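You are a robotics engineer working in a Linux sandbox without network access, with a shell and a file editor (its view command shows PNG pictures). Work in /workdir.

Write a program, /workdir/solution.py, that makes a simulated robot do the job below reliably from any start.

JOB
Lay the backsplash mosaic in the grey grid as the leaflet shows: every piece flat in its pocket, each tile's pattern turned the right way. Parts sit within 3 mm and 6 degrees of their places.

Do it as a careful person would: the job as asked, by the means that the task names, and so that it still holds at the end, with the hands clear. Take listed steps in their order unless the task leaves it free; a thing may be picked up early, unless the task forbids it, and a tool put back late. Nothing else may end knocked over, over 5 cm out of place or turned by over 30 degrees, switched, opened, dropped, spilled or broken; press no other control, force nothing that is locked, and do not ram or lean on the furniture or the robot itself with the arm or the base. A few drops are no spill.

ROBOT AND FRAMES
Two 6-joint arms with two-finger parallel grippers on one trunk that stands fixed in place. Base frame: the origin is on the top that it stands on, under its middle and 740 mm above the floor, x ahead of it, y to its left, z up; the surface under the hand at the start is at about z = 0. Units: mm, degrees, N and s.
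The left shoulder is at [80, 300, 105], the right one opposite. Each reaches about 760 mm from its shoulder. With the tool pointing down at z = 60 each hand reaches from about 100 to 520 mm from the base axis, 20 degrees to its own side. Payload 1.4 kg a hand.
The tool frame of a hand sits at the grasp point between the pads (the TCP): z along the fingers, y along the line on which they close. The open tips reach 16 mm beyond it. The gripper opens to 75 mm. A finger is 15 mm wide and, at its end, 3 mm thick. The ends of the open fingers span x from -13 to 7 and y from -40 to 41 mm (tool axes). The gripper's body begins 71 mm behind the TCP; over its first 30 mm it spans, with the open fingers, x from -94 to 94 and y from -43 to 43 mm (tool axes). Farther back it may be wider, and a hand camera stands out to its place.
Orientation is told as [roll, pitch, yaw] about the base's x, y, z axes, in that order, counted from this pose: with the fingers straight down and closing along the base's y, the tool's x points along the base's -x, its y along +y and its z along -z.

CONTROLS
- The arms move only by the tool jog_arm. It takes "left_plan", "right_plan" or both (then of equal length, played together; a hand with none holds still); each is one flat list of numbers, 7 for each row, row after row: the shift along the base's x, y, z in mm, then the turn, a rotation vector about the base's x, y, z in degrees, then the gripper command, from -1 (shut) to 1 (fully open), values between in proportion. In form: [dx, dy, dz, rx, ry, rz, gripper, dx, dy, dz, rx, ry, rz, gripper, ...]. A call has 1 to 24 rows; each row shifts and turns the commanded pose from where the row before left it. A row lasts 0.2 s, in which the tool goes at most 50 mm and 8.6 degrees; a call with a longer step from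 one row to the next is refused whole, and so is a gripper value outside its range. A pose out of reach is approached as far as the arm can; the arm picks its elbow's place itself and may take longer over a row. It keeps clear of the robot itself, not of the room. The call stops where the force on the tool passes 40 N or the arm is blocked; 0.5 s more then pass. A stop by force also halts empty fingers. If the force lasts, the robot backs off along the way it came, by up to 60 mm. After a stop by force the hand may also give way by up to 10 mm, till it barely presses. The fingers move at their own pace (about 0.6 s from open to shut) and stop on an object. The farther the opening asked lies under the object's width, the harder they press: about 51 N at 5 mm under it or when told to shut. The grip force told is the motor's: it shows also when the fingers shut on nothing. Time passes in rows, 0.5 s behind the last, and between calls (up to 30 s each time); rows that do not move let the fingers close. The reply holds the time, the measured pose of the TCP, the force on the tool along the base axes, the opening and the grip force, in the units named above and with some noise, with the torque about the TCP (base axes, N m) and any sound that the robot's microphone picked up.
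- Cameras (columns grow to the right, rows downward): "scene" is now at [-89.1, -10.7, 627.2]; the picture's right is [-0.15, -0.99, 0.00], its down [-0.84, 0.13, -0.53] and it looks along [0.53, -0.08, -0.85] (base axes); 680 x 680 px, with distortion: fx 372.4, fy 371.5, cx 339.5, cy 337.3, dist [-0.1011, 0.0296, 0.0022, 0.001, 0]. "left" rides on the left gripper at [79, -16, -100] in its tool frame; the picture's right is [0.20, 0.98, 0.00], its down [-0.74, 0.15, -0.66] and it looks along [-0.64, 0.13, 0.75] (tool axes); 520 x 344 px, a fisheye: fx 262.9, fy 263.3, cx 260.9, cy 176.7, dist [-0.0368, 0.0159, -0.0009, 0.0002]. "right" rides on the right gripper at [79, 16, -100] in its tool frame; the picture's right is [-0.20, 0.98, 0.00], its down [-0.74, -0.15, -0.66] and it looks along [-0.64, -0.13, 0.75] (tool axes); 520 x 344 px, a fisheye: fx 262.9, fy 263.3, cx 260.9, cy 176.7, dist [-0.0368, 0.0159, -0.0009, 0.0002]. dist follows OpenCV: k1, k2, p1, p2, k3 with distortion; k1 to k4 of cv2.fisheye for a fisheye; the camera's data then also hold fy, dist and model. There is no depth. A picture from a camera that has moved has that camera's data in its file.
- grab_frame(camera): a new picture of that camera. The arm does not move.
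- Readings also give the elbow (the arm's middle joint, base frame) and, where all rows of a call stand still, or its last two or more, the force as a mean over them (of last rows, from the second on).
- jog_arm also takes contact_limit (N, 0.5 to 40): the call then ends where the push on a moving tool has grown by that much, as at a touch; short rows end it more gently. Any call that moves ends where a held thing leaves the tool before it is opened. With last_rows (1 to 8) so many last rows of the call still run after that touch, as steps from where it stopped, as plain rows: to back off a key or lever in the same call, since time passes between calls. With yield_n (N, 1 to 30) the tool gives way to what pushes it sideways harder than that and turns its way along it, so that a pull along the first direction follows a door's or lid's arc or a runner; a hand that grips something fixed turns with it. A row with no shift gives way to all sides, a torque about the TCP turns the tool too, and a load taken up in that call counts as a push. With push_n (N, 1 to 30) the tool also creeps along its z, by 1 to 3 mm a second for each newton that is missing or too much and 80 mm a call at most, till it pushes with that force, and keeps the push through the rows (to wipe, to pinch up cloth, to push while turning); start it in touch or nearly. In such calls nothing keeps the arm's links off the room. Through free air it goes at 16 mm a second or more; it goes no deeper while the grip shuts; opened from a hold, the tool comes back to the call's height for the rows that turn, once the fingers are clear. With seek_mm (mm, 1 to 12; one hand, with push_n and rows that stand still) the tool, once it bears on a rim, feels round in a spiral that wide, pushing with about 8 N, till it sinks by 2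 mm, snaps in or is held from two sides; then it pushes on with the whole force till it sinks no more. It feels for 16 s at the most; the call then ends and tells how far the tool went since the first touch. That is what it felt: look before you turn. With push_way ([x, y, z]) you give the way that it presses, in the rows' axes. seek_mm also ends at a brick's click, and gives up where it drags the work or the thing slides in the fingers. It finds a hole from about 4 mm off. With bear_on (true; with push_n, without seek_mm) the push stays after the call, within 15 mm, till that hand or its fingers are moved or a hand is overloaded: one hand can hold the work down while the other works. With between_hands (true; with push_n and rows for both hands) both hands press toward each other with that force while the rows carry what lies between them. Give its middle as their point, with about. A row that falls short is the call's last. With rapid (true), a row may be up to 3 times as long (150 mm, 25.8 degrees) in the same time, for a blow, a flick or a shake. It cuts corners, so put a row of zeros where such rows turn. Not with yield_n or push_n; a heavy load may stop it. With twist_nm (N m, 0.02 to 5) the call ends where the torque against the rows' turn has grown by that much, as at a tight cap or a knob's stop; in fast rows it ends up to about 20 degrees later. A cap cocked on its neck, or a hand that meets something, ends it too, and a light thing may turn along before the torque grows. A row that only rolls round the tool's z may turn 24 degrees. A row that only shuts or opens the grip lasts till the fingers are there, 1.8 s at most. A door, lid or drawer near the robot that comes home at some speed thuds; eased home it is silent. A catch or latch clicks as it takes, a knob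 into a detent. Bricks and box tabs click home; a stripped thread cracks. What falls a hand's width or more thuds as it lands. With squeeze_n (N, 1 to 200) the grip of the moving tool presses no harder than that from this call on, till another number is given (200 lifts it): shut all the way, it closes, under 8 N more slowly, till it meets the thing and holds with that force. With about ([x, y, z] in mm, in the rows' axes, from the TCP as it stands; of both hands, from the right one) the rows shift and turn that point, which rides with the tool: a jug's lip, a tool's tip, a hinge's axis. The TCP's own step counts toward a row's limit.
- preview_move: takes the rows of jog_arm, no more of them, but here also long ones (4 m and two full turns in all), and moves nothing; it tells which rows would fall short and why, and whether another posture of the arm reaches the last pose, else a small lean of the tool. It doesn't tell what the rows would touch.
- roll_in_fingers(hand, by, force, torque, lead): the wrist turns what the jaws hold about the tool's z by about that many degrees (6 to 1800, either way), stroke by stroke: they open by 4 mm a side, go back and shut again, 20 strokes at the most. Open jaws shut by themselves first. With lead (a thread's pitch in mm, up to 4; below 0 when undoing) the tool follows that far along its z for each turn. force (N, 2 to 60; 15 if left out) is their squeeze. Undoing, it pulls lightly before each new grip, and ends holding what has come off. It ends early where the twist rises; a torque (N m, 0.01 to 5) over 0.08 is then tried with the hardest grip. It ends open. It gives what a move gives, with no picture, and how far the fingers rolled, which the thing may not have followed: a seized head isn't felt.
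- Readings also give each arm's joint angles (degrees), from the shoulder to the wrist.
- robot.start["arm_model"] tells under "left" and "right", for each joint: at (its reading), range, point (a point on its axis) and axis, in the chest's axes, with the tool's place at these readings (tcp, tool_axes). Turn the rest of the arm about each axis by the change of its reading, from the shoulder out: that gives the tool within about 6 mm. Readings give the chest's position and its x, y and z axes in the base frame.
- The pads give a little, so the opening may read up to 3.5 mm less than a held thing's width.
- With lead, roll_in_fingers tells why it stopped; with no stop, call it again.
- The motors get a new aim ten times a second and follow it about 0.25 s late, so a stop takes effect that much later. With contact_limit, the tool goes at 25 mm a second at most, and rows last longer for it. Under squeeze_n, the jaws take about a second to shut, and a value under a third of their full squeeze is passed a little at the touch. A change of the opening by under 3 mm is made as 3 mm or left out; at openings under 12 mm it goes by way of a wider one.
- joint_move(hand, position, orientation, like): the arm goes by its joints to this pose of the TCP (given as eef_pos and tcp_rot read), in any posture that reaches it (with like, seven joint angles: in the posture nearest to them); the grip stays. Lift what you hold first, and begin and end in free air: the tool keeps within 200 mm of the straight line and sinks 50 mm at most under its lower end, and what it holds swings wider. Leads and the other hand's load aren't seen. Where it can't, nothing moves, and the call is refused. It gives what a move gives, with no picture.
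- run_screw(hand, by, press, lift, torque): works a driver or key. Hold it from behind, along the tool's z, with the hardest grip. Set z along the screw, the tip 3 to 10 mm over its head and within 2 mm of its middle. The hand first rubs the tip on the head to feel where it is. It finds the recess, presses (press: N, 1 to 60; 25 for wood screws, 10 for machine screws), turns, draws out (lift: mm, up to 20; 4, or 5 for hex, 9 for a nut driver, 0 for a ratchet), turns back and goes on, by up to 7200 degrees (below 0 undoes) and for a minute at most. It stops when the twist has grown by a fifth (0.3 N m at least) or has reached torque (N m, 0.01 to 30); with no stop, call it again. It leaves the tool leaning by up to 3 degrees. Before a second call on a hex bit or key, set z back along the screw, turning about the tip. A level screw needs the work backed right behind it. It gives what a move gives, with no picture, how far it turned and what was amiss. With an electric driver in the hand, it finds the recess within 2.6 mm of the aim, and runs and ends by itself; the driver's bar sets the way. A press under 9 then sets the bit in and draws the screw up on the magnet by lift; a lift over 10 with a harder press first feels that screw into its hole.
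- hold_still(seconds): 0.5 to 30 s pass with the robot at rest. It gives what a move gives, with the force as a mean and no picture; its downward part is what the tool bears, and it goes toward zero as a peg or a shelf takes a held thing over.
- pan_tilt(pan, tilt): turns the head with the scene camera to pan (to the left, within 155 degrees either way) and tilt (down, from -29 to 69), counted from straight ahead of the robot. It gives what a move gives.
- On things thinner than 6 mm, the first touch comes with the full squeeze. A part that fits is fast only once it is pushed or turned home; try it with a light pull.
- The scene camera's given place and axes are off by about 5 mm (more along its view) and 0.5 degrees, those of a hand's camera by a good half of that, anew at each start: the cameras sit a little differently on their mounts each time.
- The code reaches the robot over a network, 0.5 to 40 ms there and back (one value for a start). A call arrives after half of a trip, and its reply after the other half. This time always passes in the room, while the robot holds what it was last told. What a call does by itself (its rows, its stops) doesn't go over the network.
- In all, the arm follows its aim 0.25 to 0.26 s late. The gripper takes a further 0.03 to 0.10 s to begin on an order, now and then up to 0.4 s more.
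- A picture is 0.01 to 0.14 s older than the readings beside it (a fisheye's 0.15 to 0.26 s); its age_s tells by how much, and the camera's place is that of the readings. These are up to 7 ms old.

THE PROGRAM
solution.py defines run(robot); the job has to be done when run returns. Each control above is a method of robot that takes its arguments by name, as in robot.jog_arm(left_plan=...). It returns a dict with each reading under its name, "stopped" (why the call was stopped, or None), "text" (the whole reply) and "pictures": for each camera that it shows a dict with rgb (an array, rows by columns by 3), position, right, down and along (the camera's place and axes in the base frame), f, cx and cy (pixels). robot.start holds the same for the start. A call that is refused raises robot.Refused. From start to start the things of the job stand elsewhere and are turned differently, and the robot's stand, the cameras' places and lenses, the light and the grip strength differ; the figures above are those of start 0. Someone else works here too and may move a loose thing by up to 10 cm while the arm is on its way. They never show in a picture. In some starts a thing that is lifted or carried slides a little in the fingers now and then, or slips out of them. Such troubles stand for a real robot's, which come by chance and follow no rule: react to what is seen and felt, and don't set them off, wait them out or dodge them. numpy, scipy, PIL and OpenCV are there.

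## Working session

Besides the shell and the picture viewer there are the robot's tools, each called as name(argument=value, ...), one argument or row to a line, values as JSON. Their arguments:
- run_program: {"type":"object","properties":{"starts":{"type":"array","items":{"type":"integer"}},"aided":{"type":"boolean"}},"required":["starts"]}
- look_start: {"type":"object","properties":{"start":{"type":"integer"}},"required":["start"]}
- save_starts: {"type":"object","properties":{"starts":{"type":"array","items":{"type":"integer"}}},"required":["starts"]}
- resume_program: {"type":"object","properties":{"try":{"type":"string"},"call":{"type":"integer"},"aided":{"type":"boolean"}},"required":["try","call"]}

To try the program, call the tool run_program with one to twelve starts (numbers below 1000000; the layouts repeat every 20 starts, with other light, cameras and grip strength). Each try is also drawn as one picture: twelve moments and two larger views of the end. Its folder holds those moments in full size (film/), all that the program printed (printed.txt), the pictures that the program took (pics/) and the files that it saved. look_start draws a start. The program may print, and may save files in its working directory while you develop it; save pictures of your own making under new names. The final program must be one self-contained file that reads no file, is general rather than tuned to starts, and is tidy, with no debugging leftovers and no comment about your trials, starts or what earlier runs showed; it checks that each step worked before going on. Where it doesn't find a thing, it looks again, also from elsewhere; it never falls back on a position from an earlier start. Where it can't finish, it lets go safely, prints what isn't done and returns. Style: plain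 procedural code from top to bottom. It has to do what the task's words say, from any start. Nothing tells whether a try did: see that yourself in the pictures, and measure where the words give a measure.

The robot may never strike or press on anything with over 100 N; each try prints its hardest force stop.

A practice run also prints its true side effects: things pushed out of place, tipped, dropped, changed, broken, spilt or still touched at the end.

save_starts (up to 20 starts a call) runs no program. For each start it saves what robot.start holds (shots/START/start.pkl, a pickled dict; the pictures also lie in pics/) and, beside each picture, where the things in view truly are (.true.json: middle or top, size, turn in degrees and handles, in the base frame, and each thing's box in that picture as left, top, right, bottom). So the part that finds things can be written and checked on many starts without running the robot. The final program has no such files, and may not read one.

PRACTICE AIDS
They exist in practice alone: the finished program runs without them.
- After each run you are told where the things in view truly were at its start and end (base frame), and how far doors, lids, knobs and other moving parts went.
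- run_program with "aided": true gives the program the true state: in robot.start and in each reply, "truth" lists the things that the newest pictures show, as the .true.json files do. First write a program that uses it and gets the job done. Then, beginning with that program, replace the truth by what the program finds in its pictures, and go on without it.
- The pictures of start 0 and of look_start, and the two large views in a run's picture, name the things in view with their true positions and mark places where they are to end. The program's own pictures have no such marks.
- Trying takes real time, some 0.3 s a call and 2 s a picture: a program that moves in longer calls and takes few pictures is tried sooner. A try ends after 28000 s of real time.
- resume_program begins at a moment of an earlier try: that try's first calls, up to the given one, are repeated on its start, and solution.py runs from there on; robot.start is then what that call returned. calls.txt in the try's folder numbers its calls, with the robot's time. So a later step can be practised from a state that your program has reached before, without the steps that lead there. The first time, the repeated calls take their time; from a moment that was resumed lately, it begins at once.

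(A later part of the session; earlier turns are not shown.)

```bash
cd /workdir && cat src/b_vision.py
```

```text
# ---------------------------------------------------------------- pictures

def view_of(picture):
    """A picture with the pose that its camera reports and a map of the pixels that can be used."""
    pose = pose_with_axes(picture['position'], [picture['right'], picture['down'], picture['along']])
    image = picture['rgb'].astype(np.float32)
    return dict(picture, pose=pose, image=image, clear=np.ones(image.shape[:2], np.uint8))


def project(view, points):
    """Pixels of points of the base frame. Points far outside the view land off the picture."""
    x, y, z = np.moveaxis(apply(inverse(view['pose']), points), -1, 0)
    k, off_axis = view['dist'], np.hypot(x, y) + 1e-9
    if view['model'] == 'fisheye':
        angle = np.minimum(np.arctan2(off_axis, z), 1.5)
        scale = angle * np.polyval([k[3], k[2], k[1], k[0], 1], angle ** 2) / off_axis
        u, v = x * scale, y * scale
    else:
        z = np.maximum(z, off_axis / 2)
        x, y = x / z, y / z
        r2 = x * x + y * y
        scale = np.polyval([k[4], k[1], k[0], 1], r2)
        u = x * scale + 2 * k[2] * x * y + k[3] * (r2 + 2 * x * x)
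        v = y * scale + 2 * k[3] * x * y + k[2] * (r2 + 2 * y * y)
    return np.stack([view['f'] * u + view['cx'], view['fy'] * v + view['cy']], -1)


def sample(image, pixels, method=cv2.INTER_LINEAR):
    return cv2.remap(image, pixels.astype(np.float32), None, method)


def disc(radius):
    return cv2.getStructuringElement(cv2.MORPH_ELLIPSE, (2 * radius + 1, 2 * radius + 1))


def finger_hulls(gap):
    """Points all over each convex part of the two fingers, in tool axes."""
    parts = [(np.array(part) + (0, gap / 2, 0)) * (1, side, 1) for part in FINGER_PARTS for side in (-1, 1)]
    return [((2 * part[:, None] + part) / 3).reshape(-1, 3) for part in parts]


def mask_hand(view, mount, gap):
    """Strike the fingers, the gripper and the fisheye's dark corners from the usable pixels."""
    hidden = np.zeros_like(view['clear'])
    for points in finger_hulls(gap):
        pixels = project(dict(view, pose=mount), points).round().astype(np.int32)
        cv2.fillConvexPoly(hidden, cv2.convexHull(pixels), 1)
    rows, columns = np.indices(hidden.shape)
    hidden[(np.hypot(columns - view['cx'], rows - view['cy']) > view['f']) | (rows > view['cy'] + 105)] = 1
    hidden[:1], hidden[:, :1], hidden[:, -1:] = 1, 1, 1
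    view['clear'] = 1 - cv2.dilate(hidden, disc(3))


def tones(colours):
    """Brightness and two hues on a log scale, where light and colour cast only add a constant."""
    mix = np.array([[0.2, 0.2, 0.2], [1, -1, 0], [0.35, 0.35, -0.7]])
    return (np.log(np.maximum(colours, 0) + 15) @ mix.T).astype(np.float32)


def strip_faults(view, kind, pose):
    """In how many ways this isn't such a strip: it is whiter than either side, and goes on as far as its kind does."""
    along = np.r_[8:70:12, SIZE['long'][0] / 2 - np.array([12, 9, 6])]
    rows = [[(side * x, y, 0) for x in along] for y in (0, -24, 24) for side in (-1, 1)]
    pixels = project(view, apply(pose, rows))
    middle, left, right = tones(sample(view['image'], pixels))[..., 2].reshape(3, 2, -1)
    clear = sample(view['clear'], pixels, cv2.INTER_NEAREST).reshape(3, 2, -1) > 0
    goes_on = np.median(middle[:, -3:], 1) < np.median(middle[:, :-3]) + 0.08
    whiter = (np.minimum(left, right) > middle + 0.04)[clear.all(0)]
    return np.where(clear[0, :, -3:].all(1), goes_on != (kind == 'long'), 0.2).sum() + (whiter.sum() < 0.4 * len(whiter))


def search(view, kind, centre, radius):
    """Level poses near the centre at which the picture looks like a thing of this kind: (score, pose), best first."""
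    size = 2 * np.array(GRID_OUTSIDE) if kind == 'grid' else SIZE[kind][:2]
    length, eye = np.hypot(*size), view['pose'][:3, 3]
    step = 1.5 if kind in CORNERS else 2 if kind in TILES else 3 if kind in STRIPS else 5
    margin, reach = 5 if kind in CORNERS else 4, int(radius / step)
    half = int((length / 2 + 15) / step) + margin

    def plane(n):
        return np.asarray(centre) + step * np.moveaxis(np.mgrid[-n:n + 1, -n:n + 1, 0:1], 0, -1)[:, :, 0]

    def spectrum(a):
        return rfft2(a.astype(np.float32), shape, axes=(0, 1))

    def sums(product):
        return irfft2(product, shape, axes=(0, 1))[:2 * reach + 1, :2 * reach + 1]

    pixels = project(view, plane(half + reach))
    shape = (next_fast_len(len(pixels), True),) * 2
    blur = max(0.3, 0.4 * step * view['f'] / np.linalg.norm(eye - centre))
    image = tones(sample(cv2.GaussianBlur(view['image'], None, blur), pixels))
    clear = sample(view['clear'], pixels, cv2.INTER_NEAREST)
    f_clear, f_image = spectrum(clear), spectrum(clear[..., None] * image)
    f_square = spectrum(clear * (image ** 2).sum(2))
    rays = unit(plane(half) - eye).reshape(-1, 3)
    yaws = np.arange(0, SYMMETRY[kind], 15 if length < 100 else 3) - 90
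    scores = []
    for yaw in yaws:
        who, colour, _ = trace(eye, rays, [dict(kind=kind, pose=level_pose(centre, yaw))])
        body = (who == 0).astype(np.uint8).reshape(2 * half + 1, -1)
        weight = body + cv2.dilate(body, disc(margin))
        model = tones(cv2.GaussianBlur(colour.reshape(*body.shape, 3), None, 0.6))
        f_weight, f_model = spectrum(weight).conj(), spectrum(weight[..., None] * model).conj()
        count = np.maximum(sums(f_clear * f_weight), 1)
        seen, expected = sums(f_image * f_weight[..., None]), sums(f_clear[..., None] * f_model)
        both = sums((f_image * f_model).sum(2)) - (seen * expected).sum(2) / count
        in_image = sums(f_square * f_weight) - (seen ** 2).sum(2) / count
        in_model = sums(f_clear * spectrum(weight * (model ** 2).sum(2)).conj()) - (expected ** 2).sum(2) / count
        in_model = np.maximum(in_model, 0.1)
        scale = np.sqrt(np.maximum(in_image, 0.15 * in_model) * in_model)
        scores.append(both / scale * np.clip(count / weight.sum() / 0.3 - 1, 0, 1))
    best, turn = np.max(scores, 0).astype(np.float32), yaws[np.argmax(scores, 0)]
    peaks = np.argwhere((best >= cv2.dilate(best, disc(3))) & (best > 0.35))
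    found = [(float(best[i, j]), level_pose(plane(reach)[i, j], turn[i, j])) for i, j in peaks]
    if kind in STRIPS:
        found = [(score - 0.25 * strip_faults(view, kind, pose), pose) for score, pose in found]
    return sorted(found, key=lambda match: -match[0])[:6]


def edge_pixels(view, points, ways, across):
    """Pixels of edge samples, and the edges' normals in the picture on the side of 'across'."""
    pixels = project(view, points)
    tangent = unit(project(view, points + 0.2 * ways) - pixels)
    normal = np.c_[-tangent[:, 1], tangent[:, 0]]
    return pixels, normal * np.sign(((project(view, points + 0.2 * across) - pixels) * normal).sum(1))[:, None]


def edge_samples(eye, thing):
    """A thing's edge samples in the base frame: point, direction, depth in its box, trust and streak.

    A streak is an edge that shows as a line: 1 for a rib's dark flank, -1 for the glint on a corner piece.
    """
    samples, pose = outline(thing['kind']), thing['pose']
    points, trust, streak = apply(pose, samples[:, :3]), samples[:, 9], samples[:, 10]
    ways, bulge = samples[:, 3:6] @ pose[:3, :3].T, samples[:, 6:9] @ pose[:3, :3].T
    # A rounded edge is seen where the rays graze it, or else as a crease along its middle.
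    across, radius = unit(np.cross(points - eye, ways)), np.linalg.norm(bulge, axis=1)
    sideways, forward = (across * bulge).sum(1), (np.cross(across, ways) * bulge).sum(1)
    angle = np.degrees(np.arctan2(np.abs(sideways), forward)) * (radius > 0)
    crease, sheen = angle < 45, SHEEN * (thing['kind'] in CORNERS)
    points = points + np.where(crease[:, None], bulge, across * (np.sign(sideways) * (radius - sheen))[:, None])
    if thing['kind'] in CORNERS:
        streak = -1.0 * (crease & (trust == 1))
    # A face that is seen very obliquely mirrors the background, so its far edge doesn't show; nor do a strip's creases.
    return np.c_[points, ways, 0.45 * radius + sheen, trust, streak][(angle < 120) & ~(crease & (thing['kind'] in STRIPS))]


def visible_edges(view, things, chosen):
    """The edge samples of the chosen things that show in the picture and can't be mistaken for their neighbours."""
    eye = view['pose'][:3, 3]
    parts = [edge_samples(eye, things[index]) for index in chosen]
    samples = np.c_[np.vstack(parts), np.repeat(chosen, [len(part) for part in parts])]
    samples = samples[sample(view['clear'], project(view, samples[None, :, :3]), cv2.INTER_NEAREST)[0] > 0]
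    if len(samples) == 0:
        return dict(points=samples)
    points, ways, (depth, trust, streak, owner) = samples[:, :3], samples[:, 3:6], samples[:, 6:].T
    rays, distance = unit(points - eye), np.linalg.norm(points - eye, axis=1)
    across = np.cross(rays, ways)
    steps = np.array([-5, -2.5, -0.15, 0, 0.15, 2.5, 5])[:, None]
    fan = unit(rays + (steps / view['f'] + np.sign(steps) * depth / distance)[..., None] * unit(across))
    who, colour, far = (a.reshape(7, len(rays), *a.shape[1:]) for a in trace(eye, fan.reshape(-1, 3), things))
    # Beside a piece, the grid's floor lies in shadow.
    colour[(who == 0) & (owner > 0) & (eye[2] + far * fan[..., 2] < RIM - 0.5)] *= 0.5
    change, beside = colour[4] - colour[2], np.diff(colour, axis=0)[[0, 1, 4, 5]]
    contrast = np.linalg.norm(change, axis=1)
    distinct = ((np.linalg.norm(beside[1:3], axis=2) < 0.5 * contrast).all(0)
                & ((beside * change).sum(2) < 0.6 * contrast ** 2).all(0) & (contrast > 40))
    shows = (far[3] > distance - 4) & (who[[2, 4]] == owner).any(0) & (np.linalg.norm(across, axis=1) > 0.25)
    facing = (streak < 0) | (across[:, 2] < 0.25 * rays[:, 2])
    keep = shows & np.where(streak == 0, distinct, (who[1:6] == owner).all(0) & facing)
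    pixels, normal = edge_pixels(view, points[keep], ways[keep], unit(across[keep]))
    trust = trust * np.where((owner > 0) & (len(chosen) > 1), 0.3, 1)
    return dict(points=points[keep], pixels=pixels, normal=normal, trust=trust[keep], streak=streak[keep],
                owner=owner[keep],  # DEBUG
                before=colour[2][keep], after=colour[4][keep], inner=(who[2] == who[4])[keep])


def measure_edges(view, edges, reach):
    """How far along its normal each edge lies from where it is expected, in pixels, and how strong it is."""
    def slope(profile):
        return (profile[:, 4:] + profile[:, 3:-1] - profile[:, 1:-3] - profile[:, :-4]) / 2

    steps, normal = np.arange(-reach - 2, reach + 2.1, 0.5), edges['normal']
    pixels = edges['pixels'][:, None] + steps[:, None] * normal[:, None]
    tangent = np.c_[-normal[:, 1], normal[:, 0]][:, None]
    profile = np.mean([sample(view['image'], pixels + t * tangent, cv2.INTER_CUBIC) for t in (-1.2, 0, 1.2)], 0)
    profile, steps, rows = np.maximum(profile, 0), steps[2:-2], np.arange(len(normal))
    before, after = edges['before'], edges['after']
    change = unit(after) - unit(before)
    same_hue = np.linalg.norm(change, axis=1) < 0.16
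    plain = same_hue | (np.maximum(before[:, 2], after[:, 2]) > 200)
    change[plain] = (after - before)[plain] * (0.6, 0.8, 1)
    # A dark line is a rising edge of the profile's slope, a bright line a falling one.
    streak = edges['streak'] != 0
    profile[streak] = np.maximum(128 + 5 * gaussian_filter1d(profile[streak], 2.5, axis=1, order=1), 0)
    change[streak] = edges['streak'][streak, None]
    score = (slope(profile) * unit(change)[:, None]).sum(2)
    # Which of a thing's own faces is the brighter depends on the light.
    crease = same_hue & edges['inner'] & ~streak
    score[crease] = np.maximum(score[crease], -0.7 * score[crease])
    middle = score[:, 2:-2]
    peaks = np.where((middle >= score[:, 1:-3]) & (middle > score[:, 3:-1]) & (middle > 3), middle, 0)
    at = np.argmax(peaks * np.exp(-0.5 * (steps[2:-2] / (reach + 0.5)) ** 2), axis=1)
    strength = peaks[rows, at]

    # Blur acts on the light itself, so the exact place is taken with the gamma undone.
    light = slope((profile / 255) ** 2.2)
    light = (light * unit(light[rows, at + 2])[:, None]).sum(2)
    at = at + 1 + np.argmax([light[rows, at + k] for k in (1, 2, 3)], axis=0)
    a, b, c = light[rows, at - 1], light[rows, at], light[rows, at + 1]
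    return steps[at] + np.clip(0.25 * (a - c) / np.minimum(a - 2 * b + c, -1e-9), -0.75, 0.75), strength


def edge_equations(view, edges, reach, pivot):
    """For each edge sample: how it moves with a motion about the pivot, its offset, strength and trust."""
    points = edges['points']
    if len(points) == 0:
        return np.zeros((0, 9))
    moved = project(view, points + 0.1 * np.eye(3)[:, None]) - edges['pixels']
    gradient = (moved * edges['normal']).sum(2).T / 0.1
    offset, strength = measure_edges(view, edges, reach)
    return np.c_[gradient, np.radians(np.cross(points - pivot, gradient)), offset, strength, edges['trust']]


def align(views, edges_after, pivot, covariance, reaches, start=np.zeros(6)):
    """The motion about the pivot that brings a model's edges onto those of the pictures.

    edges_after(view, motion) gives the model's edge samples; the covariance tells how far it may be expected to move.
    Gives the motion, its remaining covariance and the number and share of the edges that were found, or None.
    """
    x, prior = np.array(start, float), np.linalg.inv(covariance)
    for reach in reaches:
        edges = [edges_after(view, motion_about(pivot, x)) for view in views]
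        table = np.vstack([edge_equations(*seen, reach, pivot + x[:3]) for seen in zip(views, edges)])
        if len(table) < 6:
            return None
        design, (offset, strength, trust) = table[:, :6], table[:, 6:].T
        # Neighbouring samples share their errors, hence the large variance of a single one.
        certainty = trust / (0.8 ** 2 + (10 / (strength + 1e-3)) ** 2)
        # From afar, only the clearest edges can be told from their neighbours.
        certainty *= trust == 1 if reach > 6 else 1
        change = np.zeros(6)
        for width in np.geomspace(reach, max(0.6, reach / 4), 5):
            weight = certainty / (1 + ((offset - design @ change) / width) ** 2) ** 2
            information = design.T @ (design * weight[:, None]) + prior
            change = np.linalg.solve(information, design.T @ (weight * offset) - prior @ x)
        x = x + change
    found = (np.abs(offset - design @ change) < 1) & (strength > 0)
    return dict(motion=motion_about(pivot, x), covariance=np.linalg.inv(information), count=int(found.sum()),
                edges=dict(offset=offset, rest=offset - design @ change, strength=strength, **{k: np.concatenate([e[k] for e in edges if k in e]) for k in ('pixels', 'normal', 'trust')}, view=np.repeat([v.get('number', 0) for v in views], [len(e['points']) for e in edges])), x=x,  # DEBUG
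                share=np.average(found, weights=trust))


def align_things(views, things, chosen, pivot, covariance, reaches, start=np.zeros(6)):
    """Align the chosen things as one rigid group, while the others only hide and back them."""
    def edges_after(view, motion):
        moved = [dict(t, pose=motion @ t['pose']) if i in chosen else t for i, t in enumerate(things)]
        return visible_edges(view, moved, chosen)

    return align(views, edges_after, pivot, covariance, reaches, start)


def find_mount(view, nominal):
    """The camera's true pose on the hand, from the outline of the open fingers, or None."""
    view = dict(view, pose=nominal)
    parts = []
    for side in (-1, 1):
        for a, b, outward in FINGER_EDGES:
            a, b = (np.array([a, b]) + (0, OPEN / 2, 0)) * (1, side, 1)
            samples = line(a, b, 0.3 if a[2] - b[2] > 50 else 1)
            parts.append(np.c_[samples, np.tile((0, side * outward, 0), (len(samples), 1))])
        samples = line((6.02, side * OPEN / 2, 16), (6.02, side * (OPEN / 2 + 2.92), 16), margin=0.95)
        parts.append(np.c_[samples, np.tile((0, 0, 1), (len(samples), 1))])
    samples = np.vstack(parts)
    never = np.zeros(len(samples), bool)

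    def edges_after(view, motion):
        points = apply(motion, samples[:, :3])
        pixels, normal = edge_pixels(view, points, samples[:, 3:6], samples[:, 11:])
        return dict(points=points, pixels=pixels, normal=normal, trust=samples[:, 9], streak=never, inner=never,
                    before=np.full(points.shape, 40.0), after=np.full(points.shape, 210.0))

    fit = align([view], edges_after, nominal[:3, 3], spread(3, 3, 3, 0.2, 0.2, 0.2), (20, 14, 8, 5, 3, 2, 2))
    note('mount', view, fit)  # DEBUG
    return inverse(fit['motion']) @ nominal if fit and fit['share'] > 0.6 else None
```

```bash
cd /workdir && cat src/c_arm.py
```

```text
# ---------------------------------------------------------------- the arms

def make_arm(start, name):
    """An arm's state. Its errors are: 7 links by 6, sag and slack of 6 joints, and 6 that hold only locally."""
    model, chest = start['arm_model'][name], np.array(start['chest position'])
    home = pose_with_axes(chest + model['tcp'], model['tool_axes'])
    axes = unit(np.array(model['axis'])[JOINTS])
    sigmas = np.r_[8, 8, 8, 1.5, 1.5, 1.5, np.tile([2, 2, 2, 1.5, 1.5, 1.5], 6), [1] * 6, [0.06] * 6, [0] * 6]
    arm = dict(name=name, side=1 if name == 'left' else -1, home=home, axes=axes,
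               points=np.vstack([chest + np.array(model['point'])[JOINTS], home[:3, 3]]),
               at=np.array(model['at'])[JOINTS], limits=np.array(model['range'])[JOINTS],
               senses=np.sign([axes[0, 2], -axes[5] @ home[:3, 2]]), covariance=spread(*sigmas),
               play=np.zeros(6), bias=np.zeros(6), opening=OPEN, held=None, mount=None, parked=False, ready=False)
    arm['limits'][2, 0] += 12
    set_errors(arm, np.r_[np.zeros(48), [0.08] * 6, np.zeros(6)])
    take_readings(arm, start)
    arm['aim'], arm['q_seen'], arm['command'] = arm['q'], arm['q'], chain(arm, arm['q'])[0]
    return arm


def set_errors(arm, errors):
    links = errors[:42].reshape(7, 6) + np.outer(np.arange(7) == 6, errors[54:])
    arm['errors'], arm['links'] = errors, [motion_about(p, e) for p, e in zip(arm['points'], links)]


def chain(arm, q, links=(np.eye(4),) * 7):
    """The tool's pose at these joint angles, and how it changes with the joints and with the links' errors."""
    turns = Rotation.from_rotvec(arm['axes'] * np.radians(q - arm['at'])[:, None]).as_matrix()
    joints = np.tile(np.eye(4), (6, 1, 1))
    joints[:, :3, :3] = turns
    joints[:, :3, 3] = arm['points'][:6] - np.einsum('kij,kj->ki', turns, arm['points'][:6])
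    frames = [links[0]]
    for joint, link in zip(joints, links[1:]):
        frames.append(frames[-1] @ joint @ link)
    pose, frames = frames[-1] @ arm['home'], np.array(frames)
    axes = frames[:, :3, :3].transpose(0, 2, 1)
    levers = pose[:3, 3] - np.einsum('kij,kj->ki', frames[:, :3, :3], arm['points']) - frames[:, :3, 3]
    by_links = np.zeros((7, 6, 6))
    by_links[:, :3, :3] = by_links[:, 3:, 3:] = axes
    by_links[:, 3:, :3] = np.radians(np.cross(axes, levers[:, None]))
    by_joints = np.einsum('kij,ki->jk', by_links[:6, 3:], arm['axes'])
    return pose, by_joints, by_links.reshape(42, 6).T


def true_chain(arm, q, play=np.zeros(6)):
    """Like chain, for the arm as calibrated; the last part is how the pose changes with all the errors."""
    load, errors = chain(arm, q)[1][2] / 5, arm['errors']
    pose, by_joints, by_links = chain(arm, q + errors[42:48] * load - errors[48:54] * play, arm['links'])
    return pose, by_joints, np.c_[by_links, by_joints * load, -by_joints * play, by_links[:, 36:]]


def tool_pose(arm):
    return true_chain(arm, arm['q'], arm['play'])[0]


def solve(arm, goal, q=None, model=true_chain):
    """The joint angles for a pose of the tool, or None."""
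    if q is None:
        x, y = goal[:2, 3] - arm['points'][0, :2]
        bearing = np.degrees(np.arctan2(y, x))
        roll = wrapped(np.degrees(np.arctan2(-goal[0, 1], goal[1, 1])) - bearing)
        q = np.array([bearing * arm['senses'][0], 25, 80, 70, 90, roll * arm['senses'][1]])
    for _ in range(15):
        pose, by_joints, _ = model(arm, q)
        error = difference(goal, pose)
        if np.abs(error).max() < 0.01:
            return q
        step = np.linalg.solve(by_joints.T @ by_joints + 1e-4 * np.eye(6), by_joints.T @ error)
        q = q + step * min(1, 25 / np.abs(step).max())
    return None


def take_readings(arm, reply):
    """Note where the arm stands. The pose is told more finely than the joint angles, so they are taken from it."""
    name = arm['name']
    pose = pose_of(reply[name + '_eef_pos'])
    pose[:3, :3] = Rotation.from_euler('xyz', reply[name + '_tcp_rot'], degrees=True).as_matrix() @ DOWN
    coarse = np.array(reply[name + '_joint angles'])[JOINTS]
    fine = solve(arm, pose, coarse, chain)
    arm['q'], arm['gap'] = coarse if fine is None else fine, reply[name + '_finger_gap']


def rows_through(arm, aims):
    """The plan of a jog through these joint angles, and the pose that it leaves commanded.

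    The robot rounds each row, so the rows are rounded here and the rest is carried over.
    """
    command, rows = arm['command'], []
    for q in aims:
        row = difference(chain(arm, q)[0], command).round(1)
        command = motion_about(command[:3, 3], row) @ command
        rows += [*map(float, row), float(2 * arm['opening'] / OPEN - 1)]
    return {arm['name'] + '_plan': rows}, command


def jog(job, arm, aims, rest):
    """Command these joint angles and rest for some rows. False if the arm was stopped or fell short."""
    steps = [arm['aim']]
    for q in aims:
        row = difference(chain(arm, q)[0], chain(arm, steps[-1])[0])
        count = int(max(np.linalg.norm(row[:3]) / 30, np.linalg.norm(row[3:]) / 7)) + 1
        steps += list(np.linspace(steps[-1], q, count + 1)[1:])
    steps += [steps[-1]] * rest
    for first in range(1, len(steps), 24):
        part, before = steps[first:first + 24], arm['q']
        plan, command = rows_through(arm, part)
        try:
            reply = job['robot'].jog_arm(**plan)
        except job['robot'].Refused:
            print('   REFUSED', plan)  # DEBUG
            return False
        take_readings(arm, reply)
        # A call that ends early leaves the arm commanded to where it stands.
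        ended = reply['stopped'] or 'out of reach' in reply['text']
        arrived = not ended and np.abs(part[-1] - arm['q']).max() < 5
        note_jog(arm, before, part, reply, arrived)  # DEBUG
        # The slack in each joint lies to the side that the joint last came from.
        for q in part if arrived else ():
            follower = np.clip(before, q - 1.5 * LAG, q + 1.5 * LAG)
            arm['play'], before = np.clip(arm['play'] + (follower - before) / 0.1, -1, 1), follower
        arm['play'] = np.clip(arm['play'] + (arm['q'] - before) / 0.3, -1, 1)
        arm['aim'], arm['command'] = (arm['q'], chain(arm, arm['q'])[0]) if ended else (part[-1], command)
        arm['parked'] = False
        if not arrived:
            break
    if arm['held']:
        arm['held']['pose'] = tool_pose(arm) @ inverse(arm['held']['grip'])
    return arrived


def corners_of(kind):
    """A piece's four lower corners, in its own frame."""
    return np.array([(i / 2, j / 2, -1) for i in (-1, 1) for j in (-1, 1)]) * SIZE[kind]


def intrusion(job, tool, gap, held=None):
    """How far the hand reaches into the room that is kept free round the leaflet. Only fingers may pass beside it."""
    if len(job['things']) < 2:
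        return -np.inf
    to_leaflet, slim = inverse(job['things'][1]['pose']) @ tool, np.vstack(finger_hulls(gap))
    bulky = np.vstack([HAND_CORNERS, apply(inverse(held['grip']), corners_of(held['kind'])) if held else HAND_CORNERS])
    _, y, z = apply(to_leaflet, slim).T
    return max(8 - apply(to_leaflet, bulky)[:, 2].min(), 4 + np.minimum(-z, LEAFLET[1] - np.abs(y)).max())


def strain(job, arm, tool, gap):
    """How awkward a pose of the tool is for the arm: infinite if it is out of reach or too near the leaflet."""
    if np.linalg.norm(tool[:2, 3] - arm['points'][0, :2]) > 620 or apply(tool, HAND_CORNERS)[:, 2].min() < 40:
        return np.inf
    crowding = max(0, intrusion(job, tool, gap))
    q = solve(arm, tool) if crowding < 12 else None
    if q is None:
        return np.inf
    room = np.minimum(q - arm['limits'][:, 0], arm['limits'][:, 1] - q)
    return np.sum((np.array([10, 10, 30, 6, 10, 10]) / room) ** 2) + 3 * crowding if room.min() > 3 else np.inf


def route(job, arm, goal):
    """Joint angles, row by row, that swing the tool round the arm's foot to the goal; None if there are none."""
    here, end, foot = tool_pose(arm), solve(arm, goal), np.r_[arm['points'][0, :2], 0]
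    if end is None:
        return None
    swing = (end - arm['q'])[[0, 5]] @ arm['senses']
    rest = difference(pose_of(turn=(0, 0, -swing)) @ goal, here)[3:]
    polar = [np.array([np.arctan2(y, x), np.hypot(x, y), z]) for x, y, z in (here[:3, 3] - foot, goal[:3, 3] - foot)]
    span = max(np.linalg.norm(goal[:3, 3] - here[:3, 3]) / 20, (here[2, 3] - goal[2, 3]) / 8,
               (abs(swing) + np.linalg.norm(rest)) / 5.5)
    count, path = int(np.ceil(span + 0.7)), [arm['q']]
    for share in np.arange(1, count) / count:
        share -= 0.07 * np.sin(2 * np.pi * share)
        angle, radius, height = polar[0] + share * (polar[1] - polar[0])
        pose = pose_of(turn=(0, 0, share * swing)) @ pose_of(turn=share * rest) @ here
        pose[:3, 3] = foot + (radius * np.cos(angle), radius * np.sin(angle), height)
        if np.linalg.norm(polar[1][:2] - polar[0][:2]) > 10 or abs(swing) > 10:
            dodge = 1.2 * intrusion(job, pose, arm['opening'], arm['held'])
            pose[0, 3] -= np.clip(dodge, 0, 12 * min(len(path), count - len(path)))
        q = solve(arm, pose, path[-1])
        path.append(path[-1] + (end - path[-1]) / (count + 1 - len(path)) if q is None else q)
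    return list(np.clip(path[1:] + [end], arm['limits'][:, 0] + 1, arm['limits'][:, 1] - 1))


def move(job, arm, goal, opening=None, rest=0):
    """Take the tool to a pose, to within a millimetre or two."""
    arm['opening'] = arm['opening'] if opening is None else opening
    path = route(job, arm, goal)
    if path is None:
        return False
    last_leg = path[-1] - ([arm['q']] * 3 + path)[-4]
    lead = arm['bias'] * 0.5 + np.clip(last_leg / 0.3, -1, 1) * LAG
    return jog(job, arm, [q + lead for q in path], rest)


def settle(job, arm, goal, within):
    """Come down onto a pose close by; False if something is in the way.

    The joints always come from the same side, so that friction always costs the same.
    """
    q = solve(arm, goal, arm['q'])
    if q is None:
        return False
    by_joints = chain(arm, q)[1]
    up = np.linalg.solve(by_joints, (0, 0, 4, 0, 0, 0))
    way = -np.sign(up)
    # The foot and the wrist come from opposite sides, so that the tool hardly strays sideways.
    way[[0, 4, 5]] = 1, -np.sign(by_joints[:3, 0] @ by_joints[:3, 4]), 1
    back = -way * np.maximum(np.abs(up), 2.5 * LAG + 0.25)
    high = 0
    for attempt in range(10):
        aim = q + way * (LAG + arm['errors'][48:54]) + arm['bias']
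        if not jog(job, arm, [aim + share * back for share in (1, 1, 0.6, 0.25, 0)], 2):
            return False
        arm['play'] = way
        error = difference(goal, tool_pose(arm))
        note_settle(arm, q, way, error)  # DEBUG
        high = high + 1 if error[2] < -2 else 0
        if high > 1 or error[2] < -3.5 or np.linalg.norm(error[:2]) > 4:
            jog(job, arm, [aim + back], 1)
            return False
        step = np.clip(np.linalg.solve(by_joints, error), -0.4, 0.4)
        arm['bias'] = np.clip(arm['bias'] + (0.5 if attempt else 0.4) * step, -1, 1)
        if np.abs(error / (1, 1, 1.8, 1.2, 1.2, 0.9)).max() < within * (1 + 0.08 * attempt):
            break
    return True


def set_fingers(job, arm, opening):
    arm['opening'] = opening
    return jog(job, arm, [arm['aim']], 2)


def pointing_down(place, yaw, lean=0):
    """A pose of the tool. With a positive lean the fingers point ahead, to the camera's side."""
    pose = level_pose(place, yaw) @ pose_of(turn=(0, lean, 0))
    pose[:3, :3] = pose[:3, :3] @ DOWN
    return pose


def rise(job, arm, height):
    """Lift the tool straight up to at least this height."""
    here = tool_pose(arm)
    return here[2, 3] > height - 3 or move(job, arm, raised(here, height - here[2, 3]))


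def park(job, arm):
    """Swing the arm out to its own side, clear of the work and of the head's view."""
    yaw = 110 * arm['side']
    place = apply(level_pose(arm['points'][0] * (1, 1, 0), yaw), (300, 0, 170))
    for height in (100, 140):
        if not arm['parked']:
            rise(job, arm, height)
            arm['parked'] = move(job, arm, pointing_down(place, yaw, -20), OPEN)


def make_room(job, arm):
    for other in job['arms']:
        if other is not arm:
            park(job, other)


def take_picture(job, camera):
    view = view_of(job['robot'].grab_frame(camera=camera)['pictures'][camera])
    job['shots'] = view['number'] = job.get('shots', 0) + 1  # DEBUG
    return view


def landmarks(job):
    """The indices of the grid and of the pieces that lie in it."""
    return [i for i, thing in enumerate(job['things']) if i == 0 or thing.get('pocket')]


def look(job, arm):
    """A picture of the hand's camera, after which the arm's calibration is renewed on what shows of the grid."""
    view = take_picture(job, arm['name'])
    mask_hand(view, arm['mount'], arm['gap'])
    view['located'] = recalibrate(job, arm, view, 0.65) or recalibrate(job, arm, view, 0.7, 3)
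    if arm['held']:
        arm['held']['pose'] = tool_pose(arm) @ inverse(arm['held']['grip'])
    return view


def recalibrate(job, arm, view, needed, doubt=0):
    """One step of a Kalman filter on the arm's errors. Sets the view's pose; False if the grid wasn't made out."""
    kept = np.r_[np.ones(54), [0.9 * np.exp(-np.abs(arm['q'] - arm['q_seen']).max() / 8)] * 6]
    set_errors(arm, arm['errors'] * kept)
    local = np.r_[np.zeros(54), [0.7] * 3, [0.15] * 3]
    arm['covariance'] = arm['covariance'] * np.outer(kept, kept) + spread(*local * np.sqrt(1 - kept ** 2))
    arm['q_seen'], covariance = arm['q'], arm['covariance'] + spread(*2 * doubt * local)
    pose, _, by_errors = true_chain(arm, arm['q'], arm['play'])
    view['pose'], expected = pose @ arm['mount'], by_errors @ covariance @ by_errors.T
    sigma = np.sqrt(np.diag(expected))
    reaches = [r for r in (40, 28, 18, 10) if r < 4 * sigma[:3].max() + 8 * sigma[3:].max()] + [6, 3, 2]
    best = None
    for x, y in ((0, 0), (1, 1), (1, -1), (-1, 1), (-1, -1)):
        start = 1.3 * sigma * (x, y, 0, 0, 0, 0)
        fit = align_things([view], job['things'], landmarks(job), pose[:3, 3], expected, reaches, start)
        if fit and fit['count'] > 70 and (not best or fit['share'] > best['share']):
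            best = fit
        if not fit or fit['share'] > 0.85 or len(reaches) == 3:
            break
    note('grid', view, best or fit, job, arm)  # DEBUG
    if not best or best['share'] < needed:
        return False
    gain = covariance @ by_errors.T @ np.linalg.inv(expected)
    arm['covariance'] = covariance - gain @ (expected - best['covariance']) @ gain.T
    for _ in range(3):
        set_errors(arm, arm['errors'] + gain @ difference(inverse(best['motion']) @ pose, tool_pose(arm)))
    view['pose'] = tool_pose(arm) @ arm['mount']
    return True


def tour(job, arm, count):
    """Take the hand to so many places from which its camera sees the grid, and halt at each."""
    grid, side = job['things'][0]['pose'], arm['side']
    stations = ((0, 20, 115, 0, -10), (-30, 70, 90, -45, -5), (20, 90, 95, -90, -15), (50, 40, 85, 10, -15),
                (-50, 0, 80, -20, 0), (-10, 60, 100, 40, -5), (0, 100, 110, -60, -20), (-40, 100, 100, 0, -10))
    make_room(job, arm)
    rise(job, arm, 75)
    for x, y, z, yaw, lean in stations:
        place = apply(grid, (x, side * y, 0)) * (1, 1, 0) + (0, 0, z)
        poses = [pointing_down(place + (0, side * out, 0), side * yaw, lean) for out in range(0, 151, 30)]
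        poses = [pose for pose in poses if strain(job, arm, pose, OPEN) < 12]
        if poses and count and move(job, arm, poses[0], OPEN, 3):
            count -= 1
            yield


def calibrate(job, arm):
    """Look at the grid from several sides; find the camera's place on the hand and the arm's errors."""
    shots = [(take_picture(job, arm['name']), arm['q'], arm['play']) for _ in tour(job, arm, 6)]
    if len(shots) < 3:
        return False
    view, q, _ = shots[0]
    nominal = inverse(chain(arm, q)[0]) @ view['pose']
    steady = dict(view, image=np.median([shot[0]['image'] for shot in shots], axis=0))
    mounts = (find_mount(picture, nominal) for picture in [steady] + [shot[0] for shot in shots])
    arm['mount'] = next((mount for mount in mounts if mount is not None), nominal)
    # A view that was matched wrongly makes the others fail, so each is tried as the first.
    trials = []
    for first in range(len(shots)):
        trial, left = dict(arm), shots[first:] + shots[:first]
        for shot in left * 2:
            view, trial['q'], trial['play'] = shot
            mask_hand(view, arm['mount'], OPEN)
            if any(shot is other for other in left) and recalibrate(job, trial, view, 0.8):
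                left = [other for other in left if other is not shot]
        trials.append((len(left), first, trial))
        if not left:
            break
    unmatched, _, trial = min(trials)
    arm.update(trial, q=arm['q'], play=arm['play'])
    print('calibrated', arm['name'], [t[0] for t in trials], len(shots), difference(arm['mount'], nominal))  # DEBUG
    return len(shots) - unmatched >= 3
```

```bash
cd /workdir && sed -n 1,330p src/d_job.py
```

```text
# ---------------------------------------------------------------- finding the things

def pieces(job):
    return job['things'][2:]


def upright(kind):
    return 'corner' if kind in CORNERS else kind


def loose(job, kind=None):
    return [piece for piece in pieces(job) if not piece['pocket'] and kind in (None, upright(piece['kind']))]


def others(job, piece):
    return [thing for thing in job['things'] if thing is not piece]


def missing(job, kind):
    return sum(p['kind'] == kind for p in job['pockets']) - sum(upright(p['kind']) == kind for p in pieces(job))


def give_up_on(job, piece):
    """Forget a piece that isn't where it seemed to be, and distrust that place."""
    job['doubts'].append((upright(piece['kind']), piece['pose'][:2, 3]))
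    job['things'] = others(job, piece)


def footprint(kind):
    return (np.mgrid[-0.4:0.5:0.2, -0.4:0.5:0.2, -1:0].reshape(3, -1).T * SIZE[kind])


def overlap(a, b):
    """The larger of the shares by which two pieces cover each other, seen from above."""
    def covered(one, other):
        points = apply(inverse(other['pose']) @ one['pose'], footprint(one['kind']))
        return np.mean((np.abs(points[:, :2]) < np.array(SIZE[other['kind']][:2]) / 2 + 3).all(1))

    return max(covered(a, b), covered(b, a))


def in_grid(job, piece):
    points = apply(inverse(job['things'][0]['pose']) @ piece['pose'], footprint(piece['kind']))
    return (np.abs(points[:, :2]) < GRID_OUTSIDE).all(1).any()


def ready_arms(job):
    return [arm for arm in job['arms'] if arm['ready']]


def head_views(job):
    """Pictures of the head's camera: first as it stood at the start, then turned to either side."""
    make_room(job, None)
    pan, tilt = job['robot'].start['head pan, tilt']
    for turn in (0, -25, 25):
        job['robot'].pan_tilt(pan=pan + turn, tilt=tilt)
        job['robot'].hold_still(seconds=0.5)
        view = take_picture(job, 'scene')
        if job['things']:
            fit = align_things([view], job['things'], landmarks(job), view['pose'][:3, 3],
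                               spread(6, 6, 6, 0.6, 0.6, 0.6), (8, 5, 3, 2))
            note('head', view, fit, job)  # DEBUG
            if fit and fit['share'] > 0.6:
                view['pose'] = inverse(fit['motion']) @ view['pose']
        yield view


def hand_views(job):
    """Pictures of the hands' cameras from all over the board."""
    for arm in ready_arms(job):
        make_room(job, arm)
        rise(job, arm, 120)
        for x, y in ((-90, 450), (90, 450), (90, 250), (-90, 250), (-90, 50), (90, 50)):
            place = apply(job['things'][0]['pose'], (x, y * arm['side'], 120 - FLOOR))
            poses = [pointing_down(place, yaw, -20) for yaw in range(-90, 91, 30)]
            pose = min(poses, key=lambda pose: strain(job, arm, pose, OPEN))
            if strain(job, arm, pose, OPEN) < 12 and move(job, arm, pose, OPEN, 2):
                yield look(job, arm)


def find_grid(job):
    """Find the grid and the leaflet that leans behind it."""
    for view in head_views(job):
        for score, pose in search(view, 'grid', np.array([300, 0, FLOOR]), 300)[:1]:
            fit = align_things([view], [dict(kind='grid', pose=pose)], [0], pose[:3, 3],
                               spread(8, 8, 8, 0.3, 0.3, 3), (5, 3, 2, 2))
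            if score < 0.6 or not fit or fit['share'] < 0.6:
                continue
            # The camera's place is least sure along its view; the grid's known height settles it.
            seen, along = fit['motion'] @ pose, view['pose'][:3, 2]
            grid = level_pose(seen[:3, 3] + along * (FLOOR - seen[2, 3]) / along[2], yaw_of(seen))
            view['pose'], leaflets = grid @ inverse(seen) @ view['pose'], []
            for y in range(-120, 121, 40):
                foot = grid @ pose_of((BOARD_OUTSIDE[0] + 15, y, -FLOOR), (0, -LEAFLET_TILT, 0))
                guess = foot @ pose_of((LEAFLET[0], 0, 0))
                fit = align_things([view], [dict(kind='leaflet', pose=guess)], [0], guess[:3, 3],
                                   spread(20, 30, 0.1, 0.1, 0.1, 2), (14, 8, 4, 3, 2))
                leaflets += [(fit['share'], fit['motion'] @ guess)] if fit else []
            share, leaflet = max(leaflets, key=lambda match: match[0], default=(0, None))
            print('grid', grid[:3, 3], yaw_of(grid), 'leaflet', share, apply(inverse(grid) @ leaflet, (-150, 0, 0)))  # DEBUG
            if share > 0.3:
                job['things'] = [dict(kind='grid', pose=grid), dict(kind='leaflet', pose=leaflet)]
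                return True
    return False


def collect(job, view):
    """Add those of the missing pieces that show in this picture."""
    grid, leaflet = job['things'][:2]
    eye, found = view['pose'][:3, 3], []
    for kind in (kind for kind in SIZE if missing(job, kind)):
        top = (BOARD if kind == 'corner' else STAND) + SIZE[kind][2] - FLOOR
        for centre in ((x, y, top) for x in (-150, 30, 210) for y in range(-450, 451, 180)):
            for score, pose in search(view, kind, apply(grid['pose'], centre), 92):
                place = apply(inverse(grid['pose']), pose[:3, 3])
                doubts = sum(k == kind and np.linalg.norm(p - pose[:2, 3]) < 20 for k, p in job['doubts'])
                doubts += trace(eye, unit(pose[None, :3, 3] - eye), [leaflet])[0][0] == 0
                doubts += np.max(np.abs(place[:2]) - BOARD_OUTSIDE) > 40
                if kind == 'corner' and np.max(np.abs(place[:2]) - BOARD_OUTSIDE) > 2:
                    pose[:3, 3] += (pose[:3, 3] - eye) * BOARD / (eye[2] - pose[2, 3])
                found.append((score - 0.1 * doubts, dict(kind=kind, pose=pose, pocket=None, tried=[], examined=False)))
    for score, piece in sorted(found, key=lambda match: -match[0]):
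        clash = any(overlap(piece, p) > (0.3 if not p['pocket'] or COLOUR[p['kind']] == COLOUR[piece['kind']] else 0.9)
                    for p in pieces(job))
        if score > 0.55 and missing(job, piece['kind']) and not clash:
            job['things'].append(piece)
            print('  survey', piece['kind'], round(score, 2), piece['pose'][:2, 3].round(), round(yaw_of(piece['pose'])))  # DEBUG


def survey(job, kinds):
    """Look for the missing pieces of these kinds: with the head's camera, then with those of the hands."""
    for views in (head_views, hand_views):
        for view in views(job):
            collect(job, view)
            if not any(missing(job, kind) for kind in kinds):
                return


def refine(views, things, kind, pose, covariance, reaches):
    """Align a piece among these things from this pose on. Gives its pose and the share of its edges that were found."""
    fit = align_things(views, things + [dict(kind=kind, pose=pose)], [len(things)], pose[:3, 3], covariance, reaches)
    note(kind, views, fit, dict(things=things), start=pose)  # DEBUG
    return (fit['motion'] @ pose, fit['share']) if fit else (pose, 0)


def put_on_ground(view, things, kind, pose):
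    """A piece's distance is the least sure part of its pose: if it lies about level on something, that settles it."""
    eye, choices = view['pose'][:3, 3], []
    for level in (0, BOARD, FLOOR) + (() if kind in CORNERS else (STAND,)):
        lift = level + SIZE[kind][2] - pose[2, 3]
        flat = level_pose(pose[:3, 3] + (pose[:3, 3] - eye) * lift / (pose[2, 3] - eye[2]), yaw_of(pose))
        under = np.median(heights_under(apply(flat, footprint(kind)), things))
        if abs(under - (BOARD if level == STAND else level)) < 1:
            choices.append((abs(lift), level, flat))
    lift, _, flat = min(choices, default=(np.inf, 0, None))
    if lift > (3 if kind in TILES else 7) or tilt_of(pose) > (3 if kind in TILES else 6):
        return pose, 0
    return refine([view], things, kind, flat, spread(2, 2, 0.7, 0.3, 0.3, 2), (3, 2, 2))


def candidates_in(job, view, piece):
    """The likeliest level poses of a piece in a picture of the hand, at or near where it was last seen."""
    kind, place = piece['kind'], piece['pose'][:3, 3]
    twins = [p for p in others(job, piece) if COLOUR[p['kind']] == COLOUR[kind]]
    matches = [(score - 0.001 * np.linalg.norm(pose[:3, 3] - place), pose) for score, pose in search(view, kind, place, 115)
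               if all(overlap(dict(piece, pose=pose), twin) < 0.7 for twin in twins)]
    return sorted(matches, key=lambda match: -match[0])[:3]


def locate(job, view, piece):
    """Find a piece that lies level in a picture of the hand."""
    kind, things = piece['kind'], others(job, piece)
    for score, guess in candidates_in(job, view, piece):
        free, free_share = refine([view], things, kind, guess, spread(6, 6, 6, 1.5, 1.5, 8), (10, 6, 4, 3, 2, 2))
        pose, share = put_on_ground(view, things, kind, free)
        print('   locate', kind, round(score, 2), round(free_share, 2), difference(free, piece['pose']), free[2, 3].round(1), round(share, 2), pose[2, 3].round(1))  # DEBUG
        if score > 0.4 and share > max(0.6, free_share - 0.15) and score + share > 1.25:
            piece['pose'] = turned_towards(pose, piece['pose'], SYMMETRY[kind])
            return True
    return False


def look_round(job, arm, place):
    """Pictures of a place from up to three sides."""
    here, stations = tool_pose(arm), []
    for turn in (0, 50, -50, 100, -100, 150, -150):
        yaw = np.degrees(np.arctan2(-here[0, 1], here[1, 1])) + turn
        poses = [(back / 10 + abs(lean) / 10, pointing_down(np.r_[place[0] - back, place[1], max(66, place[2] + 34)], yaw, lean))
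                 for back in (0, 40) for lean in (0, -15, 15, -30, 30) if len(stations) < 3]
        cost, pose = min(((cost + strain(job, arm, pose, OPEN), pose) for cost, pose in poses),
                         key=lambda option: option[0], default=(np.inf, None))
        stations += [(turn, pose)] if cost < 18 else []
    if stations:
        make_room(job, arm)
        rise(job, arm, 64)
    return [look(job, arm) for _, pose in sorted(stations) if move(job, arm, pose, OPEN, 2)]


def best_fit(views, things, kind, pose):
    """Fit a piece that may lie anyhow near this pose. Gives the share of its edges that were found, its kind and pose."""
    shapes = [(kind, 0, 0)]
    if kind in CORNERS:
        shapes += [(other, turn, 0.05) for other, turn in (('corner', 0), ('toppled', 0), ('toppled', 90))
                   if (other, turn) != (kind, 0)]
    changes = np.diag([4, 4, 7, 14, 14, 20 if kind in CORNERS else 6])
    fits = []
    for change in np.vstack([np.zeros(6), changes, -changes]):
        for shape, turn, doubt in shapes:
            guess = pose @ pose_of(change[:3], change[3:]) @ level_pose((0, 0, 0), turn)
            fitted, share = refine(views, things, shape, guess, spread(4, 4, 4, 7, 7, 6), (7, 5, 3, 2, 2))
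            fits.append((share - doubt, shape, fitted))
        if max(fit[0] for fit in fits) > 0.85:
            break
    return max(fits, key=lambda fit: fit[0])


def examine(job, piece):
    """Look at a piece from several sides and find how it lies. It is forgotten if it isn't found there or nearby."""
    things = others(job, piece)
    for arm in sorted(ready_arms(job), key=lambda arm: np.linalg.norm((tool_pose(arm) - piece['pose'])[:3, 3])):
        for _ in range(2):
            views = look_round(job, arm, piece['pose'][:3, 3])
            if len(views) < 2:
                break
            share, kind, pose = best_fit(views, things, piece['kind'], piece['pose'])
            matches = [match for view in views for match in candidates_in(job, view, piece)[:1]] if share < 0.75 else []
            for score, guess in sorted(matches, key=lambda match: -match[0]):
                if share < 0.75 and score > 0.4:
                    share, kind, pose = max((share, kind, pose), best_fit(views, things, piece['kind'], guess), key=lambda fit: fit[0])
            moved = np.linalg.norm((pose - piece['pose'])[:2, 3])
            print('   examine', kind, round(share, 2), difference(pose, piece['pose']), pose[:3, 3], round(tilt_of(pose), 1), [v['number'] for v in views], [v['located'] for v in views])  # DEBUG
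            piece.update(kind=kind, pose=pose, examined=True)
            if moved < 30:
                if share > 0.6:
                    return True
                break
    give_up_on(job, piece)
    return False


# ---------------------------------------------------------------- choosing piece, arm and grip

def wide(kind):
    """The opening at which the fingers leave a piece in full view."""
    return 62 if kind in CORNERS else OPEN


def grip_of(kind, yaw, lean):
    """The tool's pose in a piece's frame. The tips take only its top, and a strip so that one end stays in view."""
    depth = (4.0 if kind in TILES else 7.5) - 3.2 * abs(np.sin(np.radians(lean)))
    along = SIZE[kind][0] / 2 - 55 if kind in STRIPS else 0
    return pointing_down(apply(level_pose((0, 0, -depth), yaw), (along, 0, 0)), yaw, lean) @ pose_of(-np.array(TIP))


def tool_on(piece, grip):
    """The tool's pose for a grip. It doesn't follow the sideways tilt of a narrow piece, which the pads will right."""
    tool = piece['pose'] @ grip
    roll = 0 if piece['kind'] in TILES else np.degrees(np.arcsin(tool[2, 1]))
    return motion_about(apply(tool, TIP), np.r_[0, 0, 0, roll * unit(np.cross((0, 0, 1), tool[:3, 1]))]) @ tool


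def finger_room(tool, least, most, things):
    """The least height of the fingers above these things while they move between two openings."""
    points = [(x, side * (gap / 2 + out), z) for side in (-1, 1) for gap in np.linspace(least, most, 4)
              for back, thick, z in ((-8, 4.5, 16), (-15, 6, 6)) for x in np.linspace(back, 7, 5) for out in (1, thick)]
    points = apply(tool, points)
    return np.min(points[:, 2] - heights_under(points, things))


def approach(job, piece, grip):
    """How the fingers get at a piece between its neighbours: the cost, the opening and the tool's pose."""
    width, things, tool = SIZE[piece['kind']][1], others(job, piece), tool_on(piece, grip)
    options = []
    for air in (14, 8, 4):
        lift = max(0, 0.5 - finger_room(tool, width, width + air + 2, things))
        cost = 0.5 * (14 - air) + 2 * lift if lift < (1.5 if piece['kind'] in TILES else 4.6) else np.inf
        options.append((cost, width + air, raised(tool, lift)))
    return min(options, key=lambda option: option[0])


def release_height(job, piece, tool):
    """How far above this pose the tool has to stay for its fingers to open clear of the neighbours."""
    width = SIZE[piece['kind']][1]
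    return max(0, 1 - finger_room(tool, width, width + 8, others(job, piece)))


def grip_costs(job, thing, picking):
    """The cost of each grip (arm, lean, yaw) on a loose piece, or on one at the place where it is let go."""
    kind, costs = thing['kind'], {}
    for yaw, lean in product((0, 90, 180, 270), (0, -7, 7, -14, 14, -22, 22, -30, 30)):
        if SYMMETRY[kind] == 180 and yaw % 180:
            continue
        grip = grip_of(kind, yaw, lean)
        extra, _, tool = approach(job, thing, grip)
        if not picking:
            tool = thing['pose'] @ grip
            extra = 0.3 * release_height(job, thing, tool)
        for arm in ready_arms(job):
            cost = extra + (lean / 10) ** 2
            for height, gap in ((0, SIZE[kind][1] + 14), (14, wide(kind)), (HOVER, wide(kind))):
                cost += 0.7 * strain(job, arm, raised(tool, height), gap) if cost < np.inf else 0
            if cost < np.inf:
                costs[arm['name'], lean, yaw] = cost
    return costs


def make_plan(job, cost, piece, key, **goal):
    """A plan to take a piece with a grip (arm, lean, yaw). What has been tried before is less promising."""
    name, lean, yaw = key
    return dict(goal, cost=cost + 3 * len(piece['tried']) + 6 * piece['tried'].count((name, yaw)), piece=piece,
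                tag=(name, lean, yaw, round(float(cost), 1)),  # DEBUG
                key=(name, yaw), grip=grip_of(piece['kind'], yaw, lean),
                arm=next(arm for arm in job['arms'] if arm['name'] == name))


def direct_plans(job, pocket):
    """Ways to fill a pocket, best first, with the piece that suits it when all of its kind are shared out."""
    kind = pocket['kind']
    candidates = [piece for piece in loose(job) if piece['kind'] == kind]
    pockets = [pocket] + [p for p in job['pockets'] if p['kind'] == kind and not p['piece'] and p is not pocket]
    picks = [grip_costs(job, piece, True) for piece in candidates]
    drops = [grip_costs(job, p, False) for p in pockets]

    def pairings(pick, drop):
        return [(a + b, key, end[2] - key[2]) for (key, a), (end, b) in product(pick.items(), drop.items())
                if key[:2] == end[:2] and (end[2] - key[2]) % SYMMETRY[kind] == 0]

    table = [[pairings(pick, drop) for pick in picks] for drop in drops]
    costs = np.array([[min(min(ways)[0], 200) if ways else 300 for ways in row] for row in table])
    plans = []
```

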